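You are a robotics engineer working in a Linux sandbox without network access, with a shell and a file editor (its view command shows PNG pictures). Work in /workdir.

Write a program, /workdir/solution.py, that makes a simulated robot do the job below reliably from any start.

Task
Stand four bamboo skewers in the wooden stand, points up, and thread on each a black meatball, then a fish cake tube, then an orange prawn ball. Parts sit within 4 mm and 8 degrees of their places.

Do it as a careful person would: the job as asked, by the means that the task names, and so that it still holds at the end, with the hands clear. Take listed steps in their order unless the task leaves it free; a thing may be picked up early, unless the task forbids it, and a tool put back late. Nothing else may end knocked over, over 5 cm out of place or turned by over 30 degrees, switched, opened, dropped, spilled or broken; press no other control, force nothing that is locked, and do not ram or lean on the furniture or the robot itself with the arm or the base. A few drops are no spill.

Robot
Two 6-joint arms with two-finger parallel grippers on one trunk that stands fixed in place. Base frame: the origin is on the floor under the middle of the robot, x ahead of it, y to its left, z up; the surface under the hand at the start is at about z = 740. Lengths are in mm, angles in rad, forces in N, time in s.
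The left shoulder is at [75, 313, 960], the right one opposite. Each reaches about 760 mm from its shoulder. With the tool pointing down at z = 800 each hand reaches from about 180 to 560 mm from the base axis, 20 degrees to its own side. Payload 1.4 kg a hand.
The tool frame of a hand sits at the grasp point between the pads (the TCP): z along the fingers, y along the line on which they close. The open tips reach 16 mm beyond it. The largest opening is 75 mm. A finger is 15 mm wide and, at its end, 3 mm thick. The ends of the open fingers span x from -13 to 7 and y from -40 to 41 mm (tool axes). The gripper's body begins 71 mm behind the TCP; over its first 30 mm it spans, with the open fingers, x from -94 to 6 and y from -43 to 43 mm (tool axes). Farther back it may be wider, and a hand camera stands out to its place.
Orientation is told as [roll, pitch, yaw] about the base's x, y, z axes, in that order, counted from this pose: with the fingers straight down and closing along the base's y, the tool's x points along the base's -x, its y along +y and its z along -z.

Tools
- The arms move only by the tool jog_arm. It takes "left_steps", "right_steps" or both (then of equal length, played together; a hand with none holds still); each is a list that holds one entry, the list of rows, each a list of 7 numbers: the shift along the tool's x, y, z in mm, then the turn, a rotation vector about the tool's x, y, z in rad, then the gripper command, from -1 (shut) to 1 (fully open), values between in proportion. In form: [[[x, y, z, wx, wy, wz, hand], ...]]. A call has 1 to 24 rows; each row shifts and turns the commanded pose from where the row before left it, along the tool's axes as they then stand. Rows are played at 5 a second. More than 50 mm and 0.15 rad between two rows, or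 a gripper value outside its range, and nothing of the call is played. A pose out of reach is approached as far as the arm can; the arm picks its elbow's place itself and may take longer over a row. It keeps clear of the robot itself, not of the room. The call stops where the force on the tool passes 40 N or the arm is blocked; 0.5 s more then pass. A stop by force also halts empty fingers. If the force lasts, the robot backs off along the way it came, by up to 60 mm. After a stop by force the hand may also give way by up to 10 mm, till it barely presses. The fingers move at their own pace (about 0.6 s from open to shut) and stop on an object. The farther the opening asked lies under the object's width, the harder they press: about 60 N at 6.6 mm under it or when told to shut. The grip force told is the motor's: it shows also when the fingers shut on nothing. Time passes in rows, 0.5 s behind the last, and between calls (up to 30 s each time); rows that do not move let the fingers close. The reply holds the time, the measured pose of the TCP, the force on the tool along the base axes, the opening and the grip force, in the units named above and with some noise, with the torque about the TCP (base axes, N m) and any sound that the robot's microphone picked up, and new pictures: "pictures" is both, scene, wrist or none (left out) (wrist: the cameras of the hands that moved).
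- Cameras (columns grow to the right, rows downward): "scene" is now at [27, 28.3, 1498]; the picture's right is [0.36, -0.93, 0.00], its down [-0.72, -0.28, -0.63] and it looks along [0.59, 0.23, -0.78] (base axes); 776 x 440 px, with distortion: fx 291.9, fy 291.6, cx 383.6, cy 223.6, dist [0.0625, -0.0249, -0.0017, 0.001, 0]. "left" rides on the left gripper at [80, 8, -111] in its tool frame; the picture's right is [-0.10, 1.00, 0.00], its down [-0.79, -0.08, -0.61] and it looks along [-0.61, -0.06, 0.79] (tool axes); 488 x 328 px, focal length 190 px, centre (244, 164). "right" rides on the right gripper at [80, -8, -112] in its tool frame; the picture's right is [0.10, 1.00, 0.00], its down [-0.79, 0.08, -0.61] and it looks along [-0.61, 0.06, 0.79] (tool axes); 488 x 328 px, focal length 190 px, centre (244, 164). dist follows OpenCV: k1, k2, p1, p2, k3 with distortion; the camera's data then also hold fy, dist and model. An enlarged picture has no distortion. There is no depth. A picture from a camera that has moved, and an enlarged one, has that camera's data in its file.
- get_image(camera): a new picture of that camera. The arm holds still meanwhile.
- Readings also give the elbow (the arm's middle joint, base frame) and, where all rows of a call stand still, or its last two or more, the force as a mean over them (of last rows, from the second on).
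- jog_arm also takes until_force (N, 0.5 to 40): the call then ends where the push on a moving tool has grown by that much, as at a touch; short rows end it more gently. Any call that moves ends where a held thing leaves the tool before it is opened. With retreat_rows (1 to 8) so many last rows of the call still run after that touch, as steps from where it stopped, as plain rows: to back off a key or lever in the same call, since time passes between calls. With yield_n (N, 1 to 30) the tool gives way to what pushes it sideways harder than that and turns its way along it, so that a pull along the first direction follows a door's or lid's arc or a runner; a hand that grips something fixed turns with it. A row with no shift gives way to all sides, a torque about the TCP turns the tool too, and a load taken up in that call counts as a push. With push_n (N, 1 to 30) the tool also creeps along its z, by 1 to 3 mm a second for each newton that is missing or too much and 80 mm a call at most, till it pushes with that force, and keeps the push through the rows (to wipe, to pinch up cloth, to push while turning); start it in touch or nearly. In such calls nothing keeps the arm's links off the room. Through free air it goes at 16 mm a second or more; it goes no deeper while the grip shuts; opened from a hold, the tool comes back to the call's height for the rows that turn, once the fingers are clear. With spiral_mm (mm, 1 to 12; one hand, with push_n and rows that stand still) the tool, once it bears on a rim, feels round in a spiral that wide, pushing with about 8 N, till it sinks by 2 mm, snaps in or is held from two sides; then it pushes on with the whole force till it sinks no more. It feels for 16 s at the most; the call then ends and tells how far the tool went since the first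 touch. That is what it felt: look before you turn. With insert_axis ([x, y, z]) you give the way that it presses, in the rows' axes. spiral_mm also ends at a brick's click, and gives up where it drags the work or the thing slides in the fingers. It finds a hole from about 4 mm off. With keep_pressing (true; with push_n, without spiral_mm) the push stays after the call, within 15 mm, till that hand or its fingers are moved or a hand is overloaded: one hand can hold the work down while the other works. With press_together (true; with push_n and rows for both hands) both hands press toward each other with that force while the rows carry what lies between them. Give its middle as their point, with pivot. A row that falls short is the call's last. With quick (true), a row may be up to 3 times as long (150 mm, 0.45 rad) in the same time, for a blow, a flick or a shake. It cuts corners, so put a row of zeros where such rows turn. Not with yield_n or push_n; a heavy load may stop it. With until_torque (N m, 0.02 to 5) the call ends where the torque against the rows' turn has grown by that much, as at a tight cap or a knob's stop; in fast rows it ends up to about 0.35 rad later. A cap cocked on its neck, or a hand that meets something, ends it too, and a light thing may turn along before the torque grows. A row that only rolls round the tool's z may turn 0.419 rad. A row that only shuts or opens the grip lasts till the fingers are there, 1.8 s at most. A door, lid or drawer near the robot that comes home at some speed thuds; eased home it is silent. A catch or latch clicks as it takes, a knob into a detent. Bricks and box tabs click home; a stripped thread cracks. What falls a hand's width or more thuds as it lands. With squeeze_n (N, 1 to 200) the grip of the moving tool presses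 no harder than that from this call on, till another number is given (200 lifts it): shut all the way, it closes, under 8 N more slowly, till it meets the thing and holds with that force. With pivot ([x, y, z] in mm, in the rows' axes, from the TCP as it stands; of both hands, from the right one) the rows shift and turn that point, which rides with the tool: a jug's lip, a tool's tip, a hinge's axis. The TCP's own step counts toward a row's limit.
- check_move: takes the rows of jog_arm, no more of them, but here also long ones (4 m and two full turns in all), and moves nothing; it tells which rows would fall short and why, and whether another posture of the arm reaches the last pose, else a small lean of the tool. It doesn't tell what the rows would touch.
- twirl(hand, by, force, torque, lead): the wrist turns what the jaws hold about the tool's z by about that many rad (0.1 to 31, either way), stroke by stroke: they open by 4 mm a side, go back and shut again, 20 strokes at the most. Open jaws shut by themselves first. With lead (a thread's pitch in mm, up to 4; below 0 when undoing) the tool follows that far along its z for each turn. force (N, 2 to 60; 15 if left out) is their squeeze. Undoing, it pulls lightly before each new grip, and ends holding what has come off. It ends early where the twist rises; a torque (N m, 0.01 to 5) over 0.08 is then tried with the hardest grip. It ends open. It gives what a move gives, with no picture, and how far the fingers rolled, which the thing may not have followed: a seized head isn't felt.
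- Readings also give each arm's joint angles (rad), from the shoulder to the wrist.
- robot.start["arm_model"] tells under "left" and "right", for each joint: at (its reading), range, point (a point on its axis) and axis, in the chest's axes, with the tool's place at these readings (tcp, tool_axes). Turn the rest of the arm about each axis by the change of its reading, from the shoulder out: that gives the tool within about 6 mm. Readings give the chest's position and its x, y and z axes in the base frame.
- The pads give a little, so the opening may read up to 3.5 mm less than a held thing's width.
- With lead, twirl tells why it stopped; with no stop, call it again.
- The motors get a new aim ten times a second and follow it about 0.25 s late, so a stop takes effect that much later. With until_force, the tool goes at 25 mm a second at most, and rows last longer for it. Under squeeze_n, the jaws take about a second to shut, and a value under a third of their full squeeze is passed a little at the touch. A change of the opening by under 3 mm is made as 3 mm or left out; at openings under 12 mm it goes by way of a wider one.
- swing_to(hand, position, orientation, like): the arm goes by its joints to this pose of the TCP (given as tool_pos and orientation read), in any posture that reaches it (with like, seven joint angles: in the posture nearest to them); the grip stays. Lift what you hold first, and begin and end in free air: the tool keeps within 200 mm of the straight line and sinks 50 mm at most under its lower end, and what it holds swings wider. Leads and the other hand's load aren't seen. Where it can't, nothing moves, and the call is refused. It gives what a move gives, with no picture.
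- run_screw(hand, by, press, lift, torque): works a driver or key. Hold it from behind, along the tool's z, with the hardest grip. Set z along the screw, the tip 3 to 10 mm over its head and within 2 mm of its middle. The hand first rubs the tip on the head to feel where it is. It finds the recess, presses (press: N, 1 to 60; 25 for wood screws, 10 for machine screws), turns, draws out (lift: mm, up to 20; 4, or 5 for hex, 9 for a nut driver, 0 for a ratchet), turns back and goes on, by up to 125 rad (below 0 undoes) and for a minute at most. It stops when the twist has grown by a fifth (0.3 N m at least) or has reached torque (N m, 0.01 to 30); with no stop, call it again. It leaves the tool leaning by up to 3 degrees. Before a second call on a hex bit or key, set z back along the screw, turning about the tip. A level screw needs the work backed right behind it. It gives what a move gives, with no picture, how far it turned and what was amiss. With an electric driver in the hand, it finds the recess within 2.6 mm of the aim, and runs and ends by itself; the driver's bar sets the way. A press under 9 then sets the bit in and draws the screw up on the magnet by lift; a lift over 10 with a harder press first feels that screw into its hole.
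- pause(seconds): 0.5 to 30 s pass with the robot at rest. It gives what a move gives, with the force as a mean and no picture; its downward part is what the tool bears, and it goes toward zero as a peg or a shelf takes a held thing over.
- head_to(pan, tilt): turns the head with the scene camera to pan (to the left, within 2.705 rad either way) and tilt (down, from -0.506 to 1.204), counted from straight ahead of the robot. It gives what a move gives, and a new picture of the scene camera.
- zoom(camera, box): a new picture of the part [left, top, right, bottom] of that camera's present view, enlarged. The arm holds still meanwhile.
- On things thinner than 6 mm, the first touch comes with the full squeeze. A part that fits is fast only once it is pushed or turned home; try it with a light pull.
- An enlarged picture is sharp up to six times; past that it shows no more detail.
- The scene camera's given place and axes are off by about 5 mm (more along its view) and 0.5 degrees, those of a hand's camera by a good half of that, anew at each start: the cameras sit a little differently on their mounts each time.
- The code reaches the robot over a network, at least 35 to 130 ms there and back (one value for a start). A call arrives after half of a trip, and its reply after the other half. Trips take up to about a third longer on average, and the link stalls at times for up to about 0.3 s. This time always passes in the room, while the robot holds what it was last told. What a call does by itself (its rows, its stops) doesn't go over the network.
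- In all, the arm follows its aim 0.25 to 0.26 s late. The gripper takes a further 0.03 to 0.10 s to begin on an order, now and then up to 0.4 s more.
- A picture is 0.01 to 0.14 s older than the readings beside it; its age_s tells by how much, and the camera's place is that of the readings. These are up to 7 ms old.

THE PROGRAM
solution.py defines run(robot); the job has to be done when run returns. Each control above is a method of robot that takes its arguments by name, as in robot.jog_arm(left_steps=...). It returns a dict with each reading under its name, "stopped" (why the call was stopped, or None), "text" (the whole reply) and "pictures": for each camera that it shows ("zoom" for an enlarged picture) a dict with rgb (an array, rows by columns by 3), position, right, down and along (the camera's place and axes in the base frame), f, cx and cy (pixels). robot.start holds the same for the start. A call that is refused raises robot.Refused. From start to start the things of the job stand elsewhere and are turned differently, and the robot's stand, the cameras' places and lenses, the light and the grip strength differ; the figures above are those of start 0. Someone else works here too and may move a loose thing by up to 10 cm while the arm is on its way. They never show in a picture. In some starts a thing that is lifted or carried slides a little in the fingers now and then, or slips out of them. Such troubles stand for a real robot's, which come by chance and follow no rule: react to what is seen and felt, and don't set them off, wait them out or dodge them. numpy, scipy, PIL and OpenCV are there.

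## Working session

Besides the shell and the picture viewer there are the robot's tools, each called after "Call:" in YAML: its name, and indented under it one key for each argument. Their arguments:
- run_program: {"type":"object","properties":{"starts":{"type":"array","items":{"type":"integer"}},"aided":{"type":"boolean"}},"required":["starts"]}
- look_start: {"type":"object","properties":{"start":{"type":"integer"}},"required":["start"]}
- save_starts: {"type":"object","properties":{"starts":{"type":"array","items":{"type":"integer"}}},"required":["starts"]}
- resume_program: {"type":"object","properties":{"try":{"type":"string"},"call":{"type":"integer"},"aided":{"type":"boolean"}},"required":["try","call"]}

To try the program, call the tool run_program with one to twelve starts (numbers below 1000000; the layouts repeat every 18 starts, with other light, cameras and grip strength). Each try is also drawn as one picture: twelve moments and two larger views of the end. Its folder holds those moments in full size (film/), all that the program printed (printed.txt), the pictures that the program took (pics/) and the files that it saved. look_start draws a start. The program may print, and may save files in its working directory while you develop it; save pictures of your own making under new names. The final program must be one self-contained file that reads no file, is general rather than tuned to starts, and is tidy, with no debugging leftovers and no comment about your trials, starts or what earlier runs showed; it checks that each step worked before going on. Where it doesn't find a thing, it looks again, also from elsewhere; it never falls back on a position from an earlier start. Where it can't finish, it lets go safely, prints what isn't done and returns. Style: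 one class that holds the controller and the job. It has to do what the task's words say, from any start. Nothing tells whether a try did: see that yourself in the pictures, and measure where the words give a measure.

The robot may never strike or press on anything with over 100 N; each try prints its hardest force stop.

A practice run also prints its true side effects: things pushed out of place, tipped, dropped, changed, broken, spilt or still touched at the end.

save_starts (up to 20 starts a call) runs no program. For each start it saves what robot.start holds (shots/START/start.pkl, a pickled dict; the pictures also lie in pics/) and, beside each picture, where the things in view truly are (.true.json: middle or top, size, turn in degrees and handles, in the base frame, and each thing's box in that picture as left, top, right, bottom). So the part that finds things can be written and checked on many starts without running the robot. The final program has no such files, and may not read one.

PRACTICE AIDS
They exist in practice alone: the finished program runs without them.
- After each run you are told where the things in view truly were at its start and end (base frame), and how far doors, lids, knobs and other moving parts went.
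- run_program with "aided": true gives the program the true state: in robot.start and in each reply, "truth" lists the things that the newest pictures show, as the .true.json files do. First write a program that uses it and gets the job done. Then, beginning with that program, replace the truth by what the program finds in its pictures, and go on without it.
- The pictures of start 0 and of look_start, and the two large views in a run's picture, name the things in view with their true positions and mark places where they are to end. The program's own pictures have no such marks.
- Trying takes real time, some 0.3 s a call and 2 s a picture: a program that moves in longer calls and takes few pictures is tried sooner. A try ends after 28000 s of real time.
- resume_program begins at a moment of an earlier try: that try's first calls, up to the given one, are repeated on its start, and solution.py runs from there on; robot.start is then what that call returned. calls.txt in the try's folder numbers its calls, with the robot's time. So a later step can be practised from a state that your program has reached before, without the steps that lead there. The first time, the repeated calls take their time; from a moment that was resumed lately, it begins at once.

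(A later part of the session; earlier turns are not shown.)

```bash
cd /workdir; cat src/60_handle.py; cat dev/hooks.py
```

```text
    # ------------------------------------------------------------------ gripping and letting go

    def approach(self, arm, thing, point, axes, way_in):
        """Travel to where the hand comes at a point of a thing from, with the other arm watching."""
        self.watch(self.other(arm))
        self.busy = arm
        target = gripping(carry(thing.pose, point) + way_in, axes)
        if abs(arm.width - thing.kind.opening) > 3:
            self.set_opening(arm, thing.kind.opening)
        self.travel(arm, target)
        arm.way_out = target

    def sight(self, arm, thing, point):
        """Find a thing anew in the hand's own picture, so that the two agree. Returns the picture."""
        self.look(arm)
        if thing.kind is SKEWER:
            view = self.look_closely(arm, carry(thing.pose, point), 80)
            place, share = self.fit_thing(thing, [view], np.diag([1.5, 1.5, 1.0, 1.5 * DEG, 1.5 * DEG, 0]), LEAN_PIVOT)
        else:
            view = self.look_closely(arm, thing.pose[:3, 3], 35)
            place, share = self.fit_thing(thing, [view], np.diag([2.0, 2.0, 1.5, 0, 0, 0]))
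        if share < 0.5:
            raise RuntimeError(f"the {thing.kind.name} is no longer where it was seen")
        thing.pose = place
        return view

    def close_on(self, arm, thing, point, axes):
        """Bring the pads about a point of a thing, and grip it gently."""
        self.glide(arm, gripping(carry(thing.pose, point) + 3 * UP, axes))
        self.sight(arm, thing, point)
        if not self.settle(arm, GRASP, carry(thing.pose, point), (2.0, 1.0, 2.0)):
            raise RuntimeError(f"the {arm.name} hand didn't come to rest at the {thing.kind.name}")
        hold = inverse(self.tool(arm)) @ thing.pose
        self.set_opening(arm, thing.kind.grip, thing.kind.squeeze)
        axes = hold[:3, :3] if thing.kind.body is BALL else turn_onto(hold[:3, 2], unit(hold[:3, 2] * [1, 0, 1])) @ hold[:3, :3]
        arm.load, arm.hold = thing, pose(carry(hold, point) * [1, 0, 1] - axes @ point, axes)
        self.carry_load(arm)

    def let_go(self, arm):
        self.set_opening(arm, arm.load.kind.opening, arm.load.kind.squeeze)
        arm.load = None

    def draw_back(self, arm):
        """Leave a tight spot by the way that the hand came in."""
        if arm.way_out is not None:
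            self.glide(arm, arm.way_out, 8)
        arm.way_out = None

    def close_views(self, arm, point, half_width):
        """A point as the arm's own camera and that of the watching arm see it."""
        self.look(arm)
        return [self.look_closely(eye, point, half_width) for eye in (arm, self.other(arm))]

    def measure_load(self, arm, views):
        """Find how the load sits between the fingers. Returns by how many mm its middle has moved in them."""
        thing, axes = arm.load, self.tool(arm)[:3, :3]
        spread = np.zeros((6, 6))
        spread[:3, :3] = axes * [2.0, 0.8, 2.0]
        if thing.kind is SKEWER:
            spread[3:, 3:] = np.transpose([axes[:, 1] * 3, np.cross(axes[:, 1], thing.pose[:3, 2]), thing.pose[:3, 2] * 3]) * DEG
        elif thing.kind is TUBE:
            spread[3:, 3] = axes[:, 1] * 5 * DEG
        pivot = carry(inverse(arm.hold), GRASP)
        place, share = self.fit_thing(thing, views, spread, pivot)
        if share < 0.7:
            place, share = max((place, share), self.fit_thing(thing, views, 3 * spread, pivot), key=lambda fit: fit[1])
        if share < 0.45:
            raise RuntimeError(f"the {thing.kind.name} doesn't show in the {arm.name} hand")
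        moved = np.linalg.norm(place[:3, 3] - thing.pose[:3, 3])
        thing.pose, arm.hold = place, inverse(self.tool(arm)) @ place
        return moved

    def check_load(self, arm):
        half_width = 110 if arm.load.kind is SKEWER else 35
        middle = carry(arm.load.pose, TIP / 2 if arm.load.kind is SKEWER else np.zeros(3))
        self.measure_load(arm, [self.look_closely(arm, middle, half_width)])

    # ------------------------------------------------------------------ skewers

    def free_slots(self):
        taken = [skewer.slot for skewer in self.standing()]
        return [(index, slot) for index, slot in enumerate(self.slots()) if index not in taken]

    @staticmethod
    def slot_visits(slot, hold):
        """Tool poses with a skewer over a slot and in it, and after letting go."""
        inside = slot @ inverse(hold)
        return [shifted(inside, 42 * UP), inside, shifted(inside, 40 * np.cross(UP, inside[..., :3, 1]))]

    def fetch_skewer(self):
        """Draw a skewer from the holder with a grip that suits a free slot."""
        grips = tool_axes(np.arange(-50, 61, 5) * DEG, np.arange(30, 56, 5) * DEG).reshape(-1, 3, 3)
        waiting = [skewer for skewer in self.skewers if skewer.slot is None]
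        for (_, slot), skewer, arm in product(self.free_slots(), waiting, (self.right, self.left)):
            holds = inverse(gripping(carry(skewer.pose, SKEWER_GRIP), grips)) @ skewer.pose
            visits = self.slot_visits(slot, holds) + self.slot_visits(skewer.pose, holds)
            scores = self.rate(arm, visits, SKEWER.opening, self.things(skewer))
            if scores.max() > 0:
                break
        else:
            raise RuntimeError("no further skewer is within reach")
        axes = grips[scores.argmax()]
        self.approach(arm, skewer, SKEWER_GRIP, axes, 40 * np.cross(UP, axes[:, 1]))
        self.sight(arm, skewer, SKEWER_GRIP)
        self.close_on(arm, skewer, SKEWER_GRIP, axes)
        arm.way_out = shifted(self.tool(arm), 42 * UP)
        self.draw_back(arm)
        self.check_load(arm)

    def insert_skewer(self, arm, slot):
        """Stand the held skewer in a slot and let go of it."""
        skewer = arm.load
        self.travel(arm, shifted(slot, 50 * UP) @ inverse(arm.hold))
        self.watch(self.other(arm))
        rim = slot[:3, 3] + (STAND[1, 2] - STAND_FLOOR) * UP
        for _ in range(6):
            arm.way_out = shifted(slot, 36 * UP) @ inverse(arm.hold)
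            self.glide(arm, arm.way_out, 7)
            self.measure_load(arm, self.close_views(arm, carry(skewer.pose, TIP / 2), 115))
            if np.linalg.norm(difference(skewer.pose, slot)[3:]) > 2.5 * DEG or not self.enter(arm, arm.hold[:3, 3], rim, 6, 0.7):
                continue
            self.measure_load(arm, self.close_views(arm, carry(skewer.pose, TIP / 2), 115))
            if skewer.pose[2, 3] < rim[2] - 2.5 and np.linalg.norm((skewer.pose[:3, 3] - rim)[:2]) < 3:
                break
        else:
            raise RuntimeError("the skewer didn't go into its slot")
        for height in (11, 2):
            self.glide(arm, shifted(slot, height * UP) @ inverse(arm.hold), 4)
        self.settle(arm, carry(arm.hold, SKEWER_GRIP), carry(slot, SKEWER_GRIP) + 1.5 * UP, (1.0, 1.0, 2.0), tries=4)
        self.let_go(arm)
        skewer.pose, arm.way_out = slot, self.slot_visits(slot, arm.hold)[-1]
        self.draw_back(arm)
        if not self.measure_skewer(skewer, self.close_views(arm, carry(slot, TIP / 2), 115), slot):
            raise RuntimeError("the skewer doesn't show in its slot")

    def stand_skewer(self, arm):
        for index, slot in self.free_slots():
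            either_way = slot @ pose(axes=turn([0 * UP, np.pi * UP]))
            scores = self.rate(arm, self.slot_visits(either_way, arm.hold), SKEWER.opening, self.things())
            if scores.max() > 0:
                skewer = arm.load
                self.insert_skewer(arm, either_way[scores.argmax()])
                skewer.slot = index
                return
        raise RuntimeError("no free slot is within reach with the skewer as it is held")

    # ------------------------------------------------------------------ food

    @staticmethod
    def way_in(axes):
        return 45 * UP + 15 * np.cross(UP, axes[..., 1])

    @staticmethod
    def headings(arm, point):
        return bearing(point - arm.points[0]) + np.arange(-84, 85, 12) * DEG

    @staticmethod
    def is_upright(part):
        return abs(part.pose[2, 2]) > np.cos(10 * DEG)

    @staticmethod
    def upright_tilt(axis):
        """The tool's tilt at which a held axis, given in the tool frame, is upright."""
        return (np.arctan2(axis[..., 0], axis[..., 2]) + 75 * DEG) % np.pi - 75 * DEG

    def rate_grips(self, arm, part, tilts, things):
        """Scores and tool axes of the grips across a part's hole, by tilt and heading."""
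        centre = part.pose[:3, 3] + 1.5 * UP
        headings = self.headings(arm, centre) if self.is_upright(part) else bearing(part.pose[:3, 2]) + np.array([0, np.pi])
        grips = tool_axes(headings, tilts)
        visits = [gripping(centre, grips), gripping(centre + self.way_in(grips), grips)]
        return self.rate(arm, visits, FOOD_OPENING, things, centre[2] - 10), grips

    def rate_threading(self, arm, skewer, tilts):
        """Scores and tool axes of the ways to thread on a skewer, by tilt and heading."""
        tip = carry(skewer.pose, TIP)
        grips = tool_axes(self.headings(arm, tip)[3:-3], tilts)
        visits = [gripping(tip + height * UP, grips) for height in (38, -42)]
        return self.rate(arm, visits, FOOD_OPENING, self.things(skewer, *self.food_on(skewer))), grips

    def rests_flat(self, part):
        """Whether a part stands upright, and not propped against the board's edge."""
        gap = box_distance(BOARD, carry(inverse(self.board), part.pose[:3, 3]))
        return self.is_upright(part) and (part.pose[2, 3] > BOARD_Z + 8 or gap > part.kind.radius + 1.2)

    def skewers_to_be(self):
        return self.standing() + [Record(kind=SKEWER, pose=slot, slot=index) for index, slot in self.free_slots()]

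    def threading_scores(self, skewers):
        """For each arm and tilt, how well it can thread on the hardest of these skewers."""
        return [np.min([self.rate_threading(arm, skewer, THREADING_TILTS)[0].max(1) for skewer in skewers], 0) for arm in self.arms]

    def plan_threading(self, part, threading_scores):
        """The best arm and grip for threading a part, with all skewers standing. Its score is 0 if there is none."""
        best = Record(score=0.0)
        for arm, limits in zip(self.arms, threading_scores):
            tilts = THREADING_TILTS[limits > 0]
            if len(tilts) and self.rests_flat(part):
                scores, grips = self.rate_grips(arm, part, tilts, self.things(part) + self.skewers_to_be())
                scores = np.minimum(scores, limits[limits > 0, None]) + 0.05 * scores
                scores *= 1 - 0.2 * np.abs(tilts[:, None] - 35 * DEG) + 0.02 * (arm is self.busy)
                if scores.max() > best.score:
                    best = Record(score=scores.max(), arm=arm, part=part, axes=grips.reshape(-1, 3, 3)[scores.argmax()])
        return best

    def plan_moving(self, part):
        """The best arm and grip for setting a part down upright elsewhere. Its score is 0 if there is none."""
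        best = Record(score=0.0)
        for arm in self.arms:
            scores, grips = self.rate_grips(arm, part, ALL_TILTS, self.things(part))
            needed = self.upright_tilt(part.pose[:3, 2] @ grips)
            scores *= np.exp(-np.maximum(np.abs(needed - 15 * DEG) - 30 * DEG, 0) / (15 * DEG))
            if scores.max() > best.score:
                best = Record(score=scores.max(), arm=arm, part=part, axes=grips.reshape(-1, 3, 3)[scores.argmax()])
        return best

    def fetch_food(self, plan, skewer):
        """Pick a part up for a skewer, or for setting it down again if that is None.

        If a closer look shows its hole to lie otherwise than thought, it is left for a new plan.
        """
        arm, part, axes = plan.arm, plan.part, plan.axes
        point = 1.5 * part.pose[2, :3]
        self.approach(arm, part, point, axes, self.way_in(axes))
        axis = part.pose[:3, 2]
        self.orient(part, self.sight(arm, part, point))
        if abs(axis @ part.pose[:3, 2]) > np.cos(15 * DEG) or len(part.views) > 4:
            self.close_on(arm, part, 1.5 * part.pose[2, :3], axes)
            arm.bound_for = None if skewer is None else skewer.slot
            self.draw_back(arm)
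            self.check_load(arm)
        arm.way_out = None

    def free_spots(self, arm):
        """Level places, the handiest first, with nothing near them."""
        spots = carry(self.board, np.mgrid[-260:100:20, -400:401:20, 0:1].reshape(3, -1).T)
        spots[:, 2] = self.floor_under(spots)
        rings = spots[:, None] + 32 * np.array([turn(UP * angle)[:, 0] for angle in np.arange(8) * np.pi / 4])
        free = np.all(self.floor_under(rings) == spots[:, 2:], 1) & (spots[:, 2] <= BOARD_Z)
        balls = np.vstack([self.clutter, *map(self.placed_spheres, self.things())])
        free &= np.all(cdist(spots, balls[:, :3]) - balls[:, 3] > 45, 1)
        free &= ~self.behind_fixtures(self.scene, spots, 25)
        spots = spots[free]
        cost = np.abs(np.linalg.norm((spots - arm.points[0])[:, :2], axis=1) - 430)
        return spots[np.argsort(cost + 0.3 * np.linalg.norm(spots - self.stand[:3, 3], axis=1))]

    def plan_setting_down(self, arm):
        """Where the held part can be set down, upright if it can, and the tool's pose for it."""
        part, needed = arm.load, self.upright_tilt(arm.hold[:3, 2])
        tilts = sorted([needed, *ALL_TILTS], key=lambda tilt: abs(tilt - needed) + 9 * (abs(tilt - 12 * DEG) > 45 * DEG))
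        threading_scores = self.threading_scores(self.skewers_to_be())
        for tilt, spot in product(tilts[:8], self.free_spots(arm)[:120:4]):
            placed = Record(kind=part.kind, pose=pose(spot + part.kind.half * UP))
            scores, grips = self.rate_grips(arm, placed, tilt, self.things())
            if scores.max() > 0.8 and self.plan_threading(placed, threading_scores).score > 0.8:
                axes = grips[scores.argmax()]
                return pose(placed.pose[:3, 3] + UP - axes @ arm.hold[:3, 3], axes)
        raise RuntimeError(f"there is no place to set the {part.kind.name} down")

    def set_down(self, arm):
        """Set the held part down where it can be picked up for threading."""
        target = self.plan_setting_down(arm)
        self.travel(arm, shifted(target, self.way_in(target[:3, :3])))
        arm.way_out = self.tool(arm)
        self.look(arm)
        self.check_load(arm)
        self.glide(arm, shifted(target, 5 * UP), 8)
        centre = arm.load.pose[:3, 3]
        rest = np.r_[centre[:2], self.floor_under(centre) + arm.load.kind.half + 0.5]
        self.settle(arm, arm.hold[:3, 3], rest, (4, 4, 1.0), tries=3)
        self.let_go(arm)
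        self.draw_back(arm)

    def carrying(self, arm, centre, axis, axes):
        """The tool's pose, with axes near these, at which the held part has this centre and axis."""
        held = axes @ arm.hold[:3, 2]
        axes = turn_onto(held * np.sign(held @ axis), axis) @ axes
        return pose(centre - axes @ arm.hold[:3, 3], axes)

    def sight_threading(self, arm, skewer):
        """Find the held part and the skewer in the same pictures. Returns the part's centre in the skewer's frame."""
        views = self.close_views(arm, carry(skewer.pose, TIP) - 5 * UP, 70)
        self.measure_load(arm, views)
        if not self.measure_skewer(skewer, views, self.slots()[skewer.slot]):
            raise RuntimeError("the skewer is no longer where it was seen")
        return carry(inverse(skewer.pose), arm.load.pose[:3, 3]) - TIP

    def thread(self, arm, skewer):
        """Slip the held part over a skewer's point and let it slide to its seat. Returns whether it went on."""
        part, slot = arm.load, self.slots()[skewer.slot]
        kind = part.kind
        scores, grips = self.rate_threading(arm, skewer, self.upright_tilt(arm.hold[:3, 2]))
        if scores.max() == 0:
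            return False
        axes = grips[scores.argmax()]
        self.travel(arm, self.carrying(arm, carry(skewer.pose, TIP) + 38 * UP, UP, axes))
        self.watch(self.other(arm))
        for _ in range(3):
            arm.way_out = self.carrying(arm, carry(skewer.pose, TIP) + 23 * UP, UP, axes)
            self.glide(arm, arm.way_out, 7)
            self.sight_threading(arm, skewer)
            if abs(part.pose[2, 2]) < np.cos(6 * DEG):
                continue
            mouth = carry(arm.hold, -kind.half * np.sign(part.pose[2, 2]) * UP)
            if not self.enter(arm, mouth, carry(skewer.pose, TIP), 11, 1.0):
                continue
            centre = self.sight_threading(arm, skewer)
            if np.linalg.norm(centre[:2]) < 4 and centre[2] < kind.half - 6:
                break
        else:
            self.draw_back(arm)
            return False
        lowest = max(kind.seat + 1.5, TIP[2] - 42)
        for share in (0.4, 0.7, 1.0):
            height = TIP[2] + (lowest - TIP[2]) * share
            centre = carry(skewer.pose, height * UP) * (1 - share) + carry(slot, height * UP) * share
            self.glide(arm, self.carrying(arm, centre, UP, axes), 4)
        self.settle(arm, arm.hold[:3, 3], carry(slot, lowest * UP), (1.0, 1.0, 2.0), tries=4)
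        self.let_go(arm)
        self.parts = [other for other in self.parts if other is not part]
        arm.way_out = shifted(self.tool(arm), 65 * UP)
        self.draw_back(arm)
        views = self.close_views(arm, carry(slot, 95 * UP), 90)
        self.measure_skewer(skewer, views, slot)
        threaded = self.find_threaded(skewer, kind, views)
        if threaded is None:
            raise RuntimeError(f"the {kind.name} doesn't show in its seat")
        self.parts.append(threaded)
        return True


import pickle, traceback, time as _time, builtins
np.set_printoptions(precision=2, suppress=True, linewidth=220)
KEEP_VIEWS = True
RESUME = None
import io
CONSTS = dict(SKEWER=SKEWER, MEATBALL=MEATBALL, TUBE=TUBE, PRAWN=PRAWN)
class Spy:
    def __init__(s, r): s.r = r; s.start = r.start; s.truth = []; s.Refused = r.Refused; s.calls = 0; s.pics = 0
    def __getattr__(s, n):
        def f(**k):
            out = getattr(s.r, n)(**k); s.calls += 1; s.pics += len(out.get('pictures') or {})
            if out.get('truth') and out.get('pictures'): s.truth = out['truth']
            return out
        return f
def fmt(x):
    if isinstance(x, Record):
        if hasattr(x, 'side'): return x.name
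        if hasattr(x, 'kind'): return '%s%s' % (x.kind.name, np.round(x.pose[:3, 3], 1))
        if hasattr(x, 'body'): return x.name
        if hasattr(x, 'score'): return 'plan(%s %s %.2f)' % (x.arm.name, fmt(x.part), x.score)
        return 'view'
    if isinstance(x, np.ndarray):
        if x.shape == (4, 4): return 'P%s z%s' % (np.round(x[:3, 3], 1), np.round(x[:3, 2], 3))
        if x.size > 8: return 'array'
        return str(x)
    if isinstance(x, (list, tuple)): return '[' + ','.join(map(fmt, x)) + ']'
    if isinstance(x, float): return '%.2f' % x
    return str(x)[:30]
class Dev(SkewerJob):
    depth = 0
    def say(s, *a):
        s.logf.write('%6.1f c%-4d %s%s\n' % (s.reply['clock'], s.robot.calls, ' ' * s.depth, ' '.join(map(str, a)))); s.logf.flush()
    def __init__(s, robot):
        s.logf = open('log.txt', 'w'); s.kept = []; s.W = None
        s.images, s.packs, s.snaps = {}, [], {}
        if RESUME:
            s.robot, s.reply = robot, robot.start; s.restore(*RESUME)
        else: super().__init__(robot)
    def snapshot(s):
        job = s
        class P(pickle.Pickler):
            def persistent_id(self, o):
                for n, c in CONSTS.items():
                    if o is c: return n
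                if isinstance(o, np.ndarray) and o.ndim == 3 and o.size > 100000:
                    if id(o) not in job.images: job.images[id(o)] = (len(job.packs), o); job.packs.append(cv2.imencode('.png', np.clip(o, 0, 255).astype(np.uint8))[1])
                    used.add(id(o)); return job.images[id(o)][0]
        used = set(); f = io.BytesIO()
        P(f).dump({k: v for k, v in vars(s).items() if k not in ('robot', 'logf', 'kept', 'images', 'packs', 'snaps', 'reply')})
        s.images = {k: v for k, v in s.images.items() if k in used}
        s.snaps[s.robot.calls] = f.getvalue()
    def restore(s, run, call):
        snaps, packs = pickle.load(open('/workdir/runs/%s/snaps.pkl' % run, 'rb'))
        class U(pickle.Unpickler):
            def persistent_load(self, n): return CONSTS[n] if isinstance(n, str) else cv2.imdecode(packs[n], cv2.IMREAD_UNCHANGED).astype(np.float32)
        vars(s).update(U(io.BytesIO(snaps[call])).load()); s.robot.calls = call
    def do_next_step(s):
        s.snapshot(); s.say('STEP'); return super().do_next_step()
    def keep(s, tag, **extra):
        st = {a.name: dict(q=a.q.copy(), read=a.read.copy(), width=a.width, mount=a.mount, errors=a.errors.copy(), play=a.play.copy(), fix=a.tool_fix,
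                           load=None if a.load is None else a.load.kind.name, hold=getattr(a, 'hold', None), calibrated=a.calibrated) for a in s.arms}
        things = [(t.kind.name, t.pose.copy()) for t in s.skewers + s.parts]
        s.kept.append(dict(tag=tag, call=s.robot.calls, arms=st, stand=s.stand, holder=s.holder, board=s.board, things=things, truth=s.robot.truth, W=s.world(), **extra))
        return len(s.kept) - 1
    def pack(s, v):
        if not hasattr(v, 'packed'):
            v.packed = cv2.imencode('.png', np.clip(v.rgb, 0, 255).astype(np.uint8))[1]
        return {k: x for k, x in vars(v).items() if k != 'rgb'}
    def world(s):
        if s.stand is None: return None
        if s.W is None and s.scene_fix is not None and s.skewers:
            y0 = min((-40, 60, 110), key=lambda y: abs(y - s.stand[1, 3]))
            s.W = s.stand @ inverse(flat_pose(477, y0, 0))
        return s.W
    def vs_truth(s, kind, place):
        if s.world() is None: return ''
        name = 'bamboo' if kind is SKEWER else kind.name
        p = carry(place, TIP / 2 if kind is SKEWER else np.zeros(3))
        c = [(carry(s.W, t['centre']), t) for t in s.robot.truth if name in t['name'] and 'centre' in t]
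        if not c: return ''
        q, t = min(c, key=lambda c: np.linalg.norm(c[0] - p))
        return 'est-true %s tilt %.1f/%.1f' % (np.round(p - q, 1), np.arccos(min(abs(place[2, 2]), 1)) / DEG, t.get('tilt', -1))
    def fit_thing(s, thing, views, spread, pivot=(0, 0, 0)):
        place, share = super().fit_thing(thing, views, spread, pivot)
        if not getattr(s, 'quiet', False) and (share > 0.3 or s.depth < 1 or not getattr(s, 'surveying', False)):
            n = s.keep('fit', kind=thing.kind.name, before=thing.pose.copy(), place=place, share=share, spread=spread, pivot=np.array(pivot, float),
                       index=[t is thing for t in s.skewers + s.parts], held=[a.name for a in s.arms if a.load is thing], views=[s.pack(v) for v in views] if KEEP_VIEWS else [])
            d = difference(place, thing.pose)
            s.say('fit#%d' % n, thing.kind.name, 'share %.2f' % share, 'moved', d[:3], d[3:] / DEG, s.vs_truth(thing.kind, place))
        return place, share
    def find_skewers(s):
        s.surveying = True; super().find_skewers(); s.surveying = False
    def examine(s, *a):
        s.quiet = True
        part = super().examine(*a)
        s.quiet = False
        if part is not None: s.say('found', fmt(part), part.pose[:3, 2], s.vs_truth(part.kind, part.pose))
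        return part
    def look(s, arm):
        a = s.tool(arm); ok = super().look(arm); e = difference(s.tool(arm), a)
        n = s.keep('look', hand=arm.name, ok=ok, views=[s.pack(arm.whole)] if KEEP_VIEWS and not ok else [])
        s.say('look#%d' % n, arm.name, ok, e[:3], e[3:] / DEG)
        return ok
    def drive(s, arm, path):
        q0 = arm.q.copy(); ok = super().drive(arm, path)
        want = s.chain(arm, np.array(path[-1]))[0]; e = difference(s.chain(arm, arm.q)[0], want)
        s.say('drive', arm.name, len(path), 'dq', np.round((path[-1] - q0) * 1000).astype(int), 'err', np.round((arm.q - path[-1]) * 1000, 1), e[:3], 'F', s.reply[arm.name + '_wrist_force'], 'w', arm.width, s.reply[arm.name + '_finger_force'], s.reply['stopped'] or '')
        return ok
    def set_opening(s, arm, opening, *o):
        super().set_opening(arm, opening, *o)
        s.say('opening', arm.name, '%.1f' % opening, o, '->', arm.width, s.reply[arm.name + '_finger_force'], s.reply['stopped'] or '')
    def take_readings(s, reply):
        super().take_readings(reply)
        t = reply.get('text', '')
        for key in ('sound', 'heard', 'thud', 'slid', 'left the'):
            if key in t: s.say('TEXT', ' | '.join(l for l in t.splitlines() if key in l)[:200]); break
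def traced(name):
    inner = getattr(SkewerJob, name)
    def f(s, *a, **k):
        s.say(name, *map(fmt, a)); s.depth += 1
        try:
            r = inner(s, *a, **k)
            if r is not None: s.say('=', fmt(r))
            return r
        except RuntimeError as e:
            if not hasattr(e, 'seen'): e.seen = True; s.say('RAISE', e)
            raise
        finally: s.depth -= 1
    setattr(Dev, name, f)
for _n in ('survey calibrate travel glide settle enter watch fetch_skewer insert_skewer fetch_food thread set_down close_on let_go sight_threading '
           'recover find_fixtures straighten give_up inspect').split():
    if hasattr(SkewerJob, _n): traced(_n)
def run(robot):
    j = Dev(Spy(robot)); t0 = _time.process_time()
    try: j.run()
    except Exception: traceback.print_exc(); j.say(traceback.format_exc())
    finally:
        print('clock %.0f calls %d pics %d cpu %.0f' % (j.reply['clock'], j.robot.calls, j.robot.pics, _time.process_time() - t0))
        pickle.dump(j.kept, open('keep.pkl', 'wb')); pickle.dump((j.snaps, j.packs), open('snaps.pkl', 'wb'))
```

```bash
cd /workdir; cat dev/p4.py; ls runs | tr '\n' ' '; cat dev/kinsim.py; cat dev/ed.py; cat dev/kp.py
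```

```text
import pickle
def run(robot):
    j = SkewerJob(robot); j.survey(); j.calibrate(j.left); j.calibrate(j.right); D = []
    for part in [p for k in (MEATBALL, TUBE) for p in j.loose_food() if p.kind is k]:
        try:
            plan = j.plan_threading(part, j.threading_scores(j.skewers_to_be()))
            if not plan.score: continue
            arm, axes = plan.arm, plan.axes; point = 1.5 * UP
            j.approach(arm, part, point, axes, j.way_in(axes)); j.sight(arm, part, point)
            j.glide(arm, gripping(carry(part.pose, point) + 3 * UP, axes)); j.sight(arm, part, point)
            j.settle(arm, GRASP, carry(part.pose, point), (2.0, 1.0, 2.0))
        except RuntimeError as e:
            print(e); j.draw_back(j.busy); continue
        t = 24.8 if part.kind is MEATBALL else 20.0
        def g(w, **k):
            t0 = j.reply['clock']; arm.grip = 2 * w / 75 - 1; j.play_rows(arm, [], 1, **k)
            return arm.width, j.reply[arm.name + '_finger_force'], round(j.reply['clock'] - t0, 1), bool(j.reply['stopped'])
        broke = None; weak = 0
        for n in range(STRATS_N):
            name = 'ABCD'[n % 4]
            if name == 'A': r = [g(39, squeeze_n=200), g(t)]
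            if name == 'B': r = [g(39)]; r += [g(t + 3)]; r += [g(arm.width - 0.15 - 1.95)]
            if name == 'C': r = [g(t + 5), g(t)]
            if name == 'D': r = [g(39), g(t, squeeze_n=1.5)]
            j.take_readings(robot.pause(seconds=1.0)); r += [(arm.width, j.reply[arm.name + '_finger_force'], 0, False)]
            D.append((part.kind.name, id(part), name, r))
            weak = weak + 1 if r[-1][1] < 0.35 else 0
            if weak >= 4: broke = n - 3; break
        print(part.kind.name[:4], arm.name, broke, '' if broke is None else D[-4][2:], '' if broke is None else D[-5][2:] if len(D) > 4 else '')
        g(39, squeeze_n=200); j.draw_back(arm)
        pickle.dump(D, open('grips.pkl', 'wb'))
STRATS_N = 80
002_start1 003_start1 004_start1 005_start1 005_start2 006_start0 006_start13 006_start16 006_start17 006_start3 006_start4 006_start6 006_start9 007_start16 008_start16 009_start6 010_start6 011_start16 011_start6 012_start6 013_start6 014_start16 015_start16 016_start16 017_start16 018_start0 018_start16 018_start6 018_start9 019_start0 020_start0 021_start0 022_start0 023_start0 023_start16 """planning-only simulation on the true layouts"""
exec(open('/workdir/dev/kp.py').read())
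import json,glob,traceback
def truth_of(s):
    T={}
    for f in glob.glob(f'/workdir/shots/{s}/pics/*.true.json'):
        d=json.load(open(f)); d=d if isinstance(d,list) else d.get('things',d)
        for t in d: T[(t['name'],tuple(t.get('centre',t.get('middle'))))]=t
    return list(T.values())
class Sim(SkewerJob):
    def __init__(s,start):
        class R: Refused=KeyError
        R.start=pickle.load(open(f'/workdir/shots/{start}/start.pkl','rb'));super().__init__(R());s.T=truth_of(start);s.log=[];s.first=True
        s.scene=s.view_of(R.start['pictures']['scene'])
    def move(s,arm,q,**k):
        arm.q=np.array(q[-1]);arm.read=arm.command=s.chain(arm,arm.q)[0];s.carry_load(arm)
    def set_opening(s,arm,o,*k): arm.width=o
    def look(s,arm): return True
    def look_closely(s,*a): return None
    def sight(s,*a): return None
    def orient(s,*a): pass
    def measure_load(s,*a): return 0
    def measure_skewer(s,*a): return True
    def find_threaded(s,sk,kind,v): return Record(kind=kind,skewer=sk,views=[],pose=sk.pose@pose(kind.seat*UP))
    def calibrate(s,arm): arm.calibrated=True
    def fetch_food(s,plan,sk):
        arm,part,axes=plan.arm,plan.part,plan.axes
        s.log.append('%s%s%s[%d,%d](%d,%d)'%('' if sk else 'MOVE ',arm.name[0].upper(),part.kind.name[0],*(part.pose[:2,3]-s.stand[:2,3]),bearing(-np.cross(UP,axes[:,1]))/DEG,s.upright_tilt(UP@axes)/DEG+.5));super().fetch_food(plan,sk)
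    def set_down(s,arm):
        p=arm.load;super().set_down(arm);l=np.arccos(abs(p.pose[2,2]))/DEG;s.log.append('down(%d,%d,lean %d)'%(*p.pose[:2,3],l))
        if l<18: p.pose[:3,:3]=np.eye(3)
    def survey(s):
        s.park()
        if not s.first: return
        s.first=False
        ys=[t['centre'][1] for t in s.T if 'bamboo' in t['name']]
        y0=min((-40,60,110),key=lambda y:sum(min(abs(v-y+d) for d in (180,220,260,300)) for v in ys)) if ys else s.y0
        s.stand=flat_pose(477,y0,0);s.board=flat_pose(552,y0,0);s.holder=s.board@pose(-BOARD_FROM_HOLDER)
        for a in s.arms: a.watch=s.facing_stand(-55*DEG*a.side,45*DEG,265,985)
        s.skewers=[Record(kind=SKEWER,pose=p,slot=None) for p in s.holder_slots()]
        s.clutter=spheres([[x,y0+y,780] for x in (330,380,430) for y in (490,560)],85)
        for t in s.T:
            for k in FOOD:
                if k.name in t['name']:
                    ax=turn(UP*s.random.uniform(0,6.3))@turn([0,t['tilt']*DEG*(18<t['tilt']<170),0])
                    s.parts.append(Record(kind=k,pose=pose(t['centre'],ax),skewer=None,views=[]))
        s.log.append('y0 %d n %d'%(y0,len(s.parts)))
if __name__=='__main__':
  for st in map(int,sys.argv[1:]):
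    j=Sim(st);t0=time.time();j.survey()
    try:
        n=0
        while j.do_next_step() and n<60: n+=1
    except RuntimeError as e: j.log.append('ERR '+str(e))
    print(st,'%.0fs'%(time.time()-t0),' '.join(j.log),flush=True)
def sub(f,a,b,n=1):
    f=f if '/' in f else '/workdir/src/'+f+'.py'
    s=open(f).read()
    if s.count(a)<1: print('MISSING',f,a[:70]); return
    open(f,'w').write(s.replace(a,b) if n==0 else s.replace(a,b,n))
import sys; sys.path.insert(0,'/workdir'); sys.path.insert(0,'/workdir/dev')
from main import *
import pickle,time,glob
from vis import tile
np.set_printoptions(precision=2,suppress=True,linewidth=220)
KIND={k.name:k for k in FOOD+(SKEWER,)}
def load(run):
    d=glob.glob(f'/workdir/runs/{run}*')[0]
    return pickle.load(open(d+'/keep.pkl','rb'))
def V(v):
    v=Record(**v);v.rgb=cv2.imdecode(v.packed,cv2.IMREAD_UNCHANGED).astype(np.float32);return v
def job_at(k,start=16):
    class R: pass
    R.start=pickle.load(open(f'/workdir/shots/{start%18}/start.pkl','rb'))
    j=SkewerJob(R())
    things=[Record(kind=KIND[n],pose=p,skewer=None,slot=None,views=[]) for n,p in k['things']]
    j.skewers=[t for t in things if t.kind is SKEWER];j.parts=[t for t in things if t.kind is not SKEWER]
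    thing=None
    if 'index' in k:
        thing=next((t for t,i in zip(things,k['index']) if i),None) or Record(kind=KIND[k['kind']],pose=k['before'],skewer=None,views=[])
    for a in j.arms:
        s=k['arms'][a.name];a.q=s['q'];a.read=s['read'];a.errors=s['errors'];a.play=s['play'];a.mount=s['mount'];a.tool_fix=s['fix'];a.width=s['width'];a.calibrated=s['calibrated'];a.hold=s['hold']
        if a.name in k.get('held',[]): a.load=thing
    j.stand,j.holder,j.board=k['stand'],k['holder'],k['board']
    return j,thing,[V(v) for v in k.get('views',[])]
def overlay(j,v,thing,place,im=None,col=(255,0,255)):
    im=np.ascontiguousarray(np.clip((v.rgb/255.)**0.7*255,0,255).astype(np.uint8)) if im is None else im
    for p in project(v,j.outline(v,thing,place)[0]): cv2.circle(im,tuple(np.int32((p-.5)*16)),14,col,-1,cv2.LINE_AA,4)
    return im
def show(K,ns,cols=3,marks=True):
    ims=[]
    for n in ns:
        k=K[n];j,thing,views=job_at(k)
        for v in views:
            im=np.ascontiguousarray(np.clip((v.rgb/255.)**0.7*255,0,255).astype(np.uint8))
            if thing is not None and marks: im=overlay(j,v,thing,k['place'],im)
            if v.pose[2,1]>0: im=np.ascontiguousarray(im[::-1,::-1])
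            im=cv2.resize(im,(488,328),interpolation=cv2.INTER_AREA)
            cv2.putText(im,'%d %.2f'%(n,k.get('share',0)),(5,18),0,0.6,(255,255,0),1)
            ims.append(im)
    ims+=[np.zeros_like(ims[0])]*(-len(ims)%cols)
    cv2.imwrite('/tmp/m.png',np.vstack([np.hstack(ims[i:i+cols]) for i in range(0,len(ims),cols)])[...,::-1])
if __name__=='__main__' and sys.argv[0].endswith('kp.py'):
    show(load(sys.argv[1]),[int(a) for a in sys.argv[2:] if a.isdigit()],marks='raw' not in sys.argv)
def snap(run,call,start=None):
    """the job as it was at a STEP"""
    import io
    d=glob.glob(f'/workdir/runs/{run}*')[0]
    snaps,packs=pickle.load(open(d+'/snaps.pkl','rb'))
    C=dict(SKEWER=SKEWER,MEATBALL=MEATBALL,TUBE=TUBE,PRAWN=PRAWN)
    class U(pickle.Unpickler):
        def persistent_load(self,n): return C[n] if isinstance(n,str) else cv2.imdecode(packs[n],cv2.IMREAD_UNCHANGED).astype(np.float32)
    j=SkewerJob.__new__(SkewerJob);vars(j).update(U(io.BytesIO(snaps[call])).load());return j
```

```bash
cd /workdir; for r in runs/019* runs/020* runs/021* runs/022*; do echo == $r; head -c 1800 $r/printed.txt; done
```

```text
== runs/019_start0
None 39 24 0 1.0:23.9/0 1.0:23.9/0 1.0:23.9/0 1.0:23.9/0 1.0:23.9/0 1.0:23.9/0 1.1:23.9/0 0.9:23.9/0 1.0:23.9/0 1.0:23.9/0
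None 28.2 25 0 0.8:25.1/0 1.3:25.1/0 1.3:25.1/0 0.8:25.1/0 0.8:25.1/0 0.8:25.1/0 0.8:25.1/0 1.3:25.1/0 1.3:25.1/0 1.4:25.1/0
None 30 25 0 0.9:25.1/0 0.8:25.1/0 1.0:25.1/0 0.8:25.1/0 1.0:25.1/0 0.8:25.1/0 1.0:25.1/0 1.0:25.1/0
None 39 24 0.01 1.0:23.9/0 1.0:23.9/0 1.0:23.9/0 1.0:23.9/0 1.0:23.9/0 1.0:23.9/0 1.0:23.9/0 1.0:23.9/0 1.0:23.9/0 1.0:23.9/0
None 70 24 0.01 1.0:23.6/0 1.1:24.3/0 1.0:23.9/0 1.0:24.3/0 1.2:24.3/0 1.0:23.9/0 1.1:23.6/0 1.3:23.6/0 1.2:23.6/0 1.1:24.3/0
1.5 39 24 0 1.6:23.2/0 1.4:24.3/0 1.6:23.2/0 1.6:23.2/0 1.6:23.2/0 1.6:23.2/0 1.6:23.2/0 1.6:23.2/0 1.6:23.2/0 1.6:23.2/0
1.5 39 24 0.01 1.6:23.2/0 1.6:23.2/0 1.4:24.3/0 1.6:23.2/0 1.6:23.2/0 1.6:23.2/0 1.6:24.3/0 1.4:24.3/0 1.6:23.2/0 1.6:23.2/0
200 39 24 0 1.0:24.3/0 1.0:24.3/0 1.0:24.3/0 1.0:24.3/0 1.0:24.3/0 1.0:24.3/0 1.0:24.3/0 1.0:24.3/0
[30.0, 30.0, 30.0, 27.4, 27.4, 27.4, 27.4, 27.4, 27.4, 24.3, 24.3, 24.3, 24.3, 24.3, 24.3, 27.4, 27.4, 27.4]
== runs/020_start0
26.6 0.8:24.7/0.7>25.1/0.4 0.8:25.8/1.1 0.8:26.2/0.4 1.3:27.0/0.0 0.8:26.2/0.5 0.8:25.5/0.9>25.1/0.6 0.8:25.5/1.0 1.0:25.5/0.6
26.2 0.8:25.5/0.2 0.8:26.6/0.0 1.3:26.6/0.1 1.3:25.5/0.7 0.8:25.8/0.5 0.8:25.1/1.5>24.7/0.9 0.8:25.1/0.8 1.0:25.8/1.0
25.8 1.3:25.1/1.4 0.8:26.2/0.0 0.8:25.5/0.8 0.8:26.2/0.0 1.4:26.2/0.0 1.0:26.2/0.1 1.1:25.5/1.1 1.0:24.7/0.7
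25.5 1.3:24.7/0.7 1.3:25.1/1.3 1.2:25.1/1.0 1.3:26.2/0.2 1.3:25.5/0.9 0.8:24.7/1.2>24.3/0.9 1.0:24.7/1.2 1.0:25.8/1.3
25.2 1.3:25.1/0.9 1.1:25.5/1.2! 0.8:24.3/0.9 0.8:25.5/0.8 0.8:24.7/0.5 0.8:23.9/1.7 0.8:24.3/2.0 1.0:24.3/0.8
24.9 0.8:24.7/1.0 1.0:23.2/2.0!>23.6/2.1 1.1:24.7/0.9! 1.4:23.9/1.5 0.9:24.3/1.0 1.0:24.3/0.8 1.0:24.7/1.0 1.0:23.9/1.4
24.6 1.3:23.9/0.6 1.4:25.1/1.3 1.0:24.3/1.5! 1.0:24.7/1.2! 0.8:23.9/1.4 1.0:23.9/1.0 1.0:24.3/1.3 1.0:23.6/1.8
24.3 1.0:23.9/1.3! 1.0:23.9/1.2! 1.2:23.6/1.1 1.3:23.6/2.0 1.0:23.9/1.3! 1.3:23.2/1.7 1.0:24.3/1.4 1.0:23.9/1.7
24.0 1.3:23.2/2.0 1.2:23.6/2.0 1.0:23.6/1.0! 1.0:23.9/1.5! 1.3:24.3/1.8 1.0:23.6/1.5 0.8:23.9/1.9 0.8:25.8/1.3
23.6 0.8:25.8/1.0 0.9:25.8/0.5 0.8:25.8/1.1 0.8:25.8/1.3 0.8:25.8/0.9 1.3:23.2/2.0! 1.6:22.0/3.8! 1.4:23.6/2.2!
23.2 1.0:22.8/2.4! 0.8:23.2/2.4 1.3:22.8/2.4 1.1:23.2/2.7! 0.8:22.4/2.7 1.4:21.7/3.4!>22.0/3.8 0.9:25.1/1.3 1.0:23.6/1.9
== runs/021_start0
clock: 394.0
left_tool_pos: [509.7, 306.9, 769.4]
left_orientation: [-0.064, -0.602, 0.049]
left_wrist_force: [-5.2, 0.3, 1.4]
left_mean force: [-5.22, 0.36, 1.42]
left_wrist_torque: [0.0, -0.06, -0.01]
left_gripper_width: 34.6
left_finger_force: 0.0
left_joint angles: [-0.037, 0.627, 0.0, 1.988, -0
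26.2 3.2 29.6:26.6/0.1 29.6:26.6/0.1 29.6:26.6/0.0 29.6:26.6/0.0 29.6:26.6/0.0 29.6:26.6/0.1 29.6:26.6/0.1 29.6:26.6/0.1 29.6:26.6/0.1
25.6 3.2 29.6:25.8/0.4 28.9:25.8/0.9 28.9:25.8/0.5 28.9:25.8/1.2 28.9:26.2/0.4>25.8/0.1 28.9:26.2/0.1 29.3:23.6/1.8>26.2/0.0 29.3:25.5/1.6 28.5:25.8/0.9
25 3.2 28.9:25.1/0.7 27.7:25.1/1.2 28.1:25.1/0.1
== runs/022_start0
['stopped', 'text', 'every row is in reach', 'truth', 'pictures']
['stopped', 'text', '5.95 times; it has an f, cx and cy of its own', 'truth', 'pictures']
38 34.8 200 0.8:34.6/0
38 34.8 200 1.3:34.6/0
38 34.8 200 1.3:34.6/0
38 34.8 200 1.3:34.6/0
70 35 1.5 2.8:35.7/0
70 35 1.5 2.8:35.7/0
70 35 1.5 2.8:35.7/0
70 35 1.5 2.9:35.7/0
29 25.8 200 1.3:25.8/0
29 25.8 200 1.3:25.8/0
29 25.8 200 1.3:25.8/1
29 25.8 200 1.3:25.8/1
39 25.8 200 5.6:26.2/1
39 25.8 200 5.6:26.2/1
39 25.8 200 5.5:26.2/0
39 25.8 200 1.0:26.2/0
```

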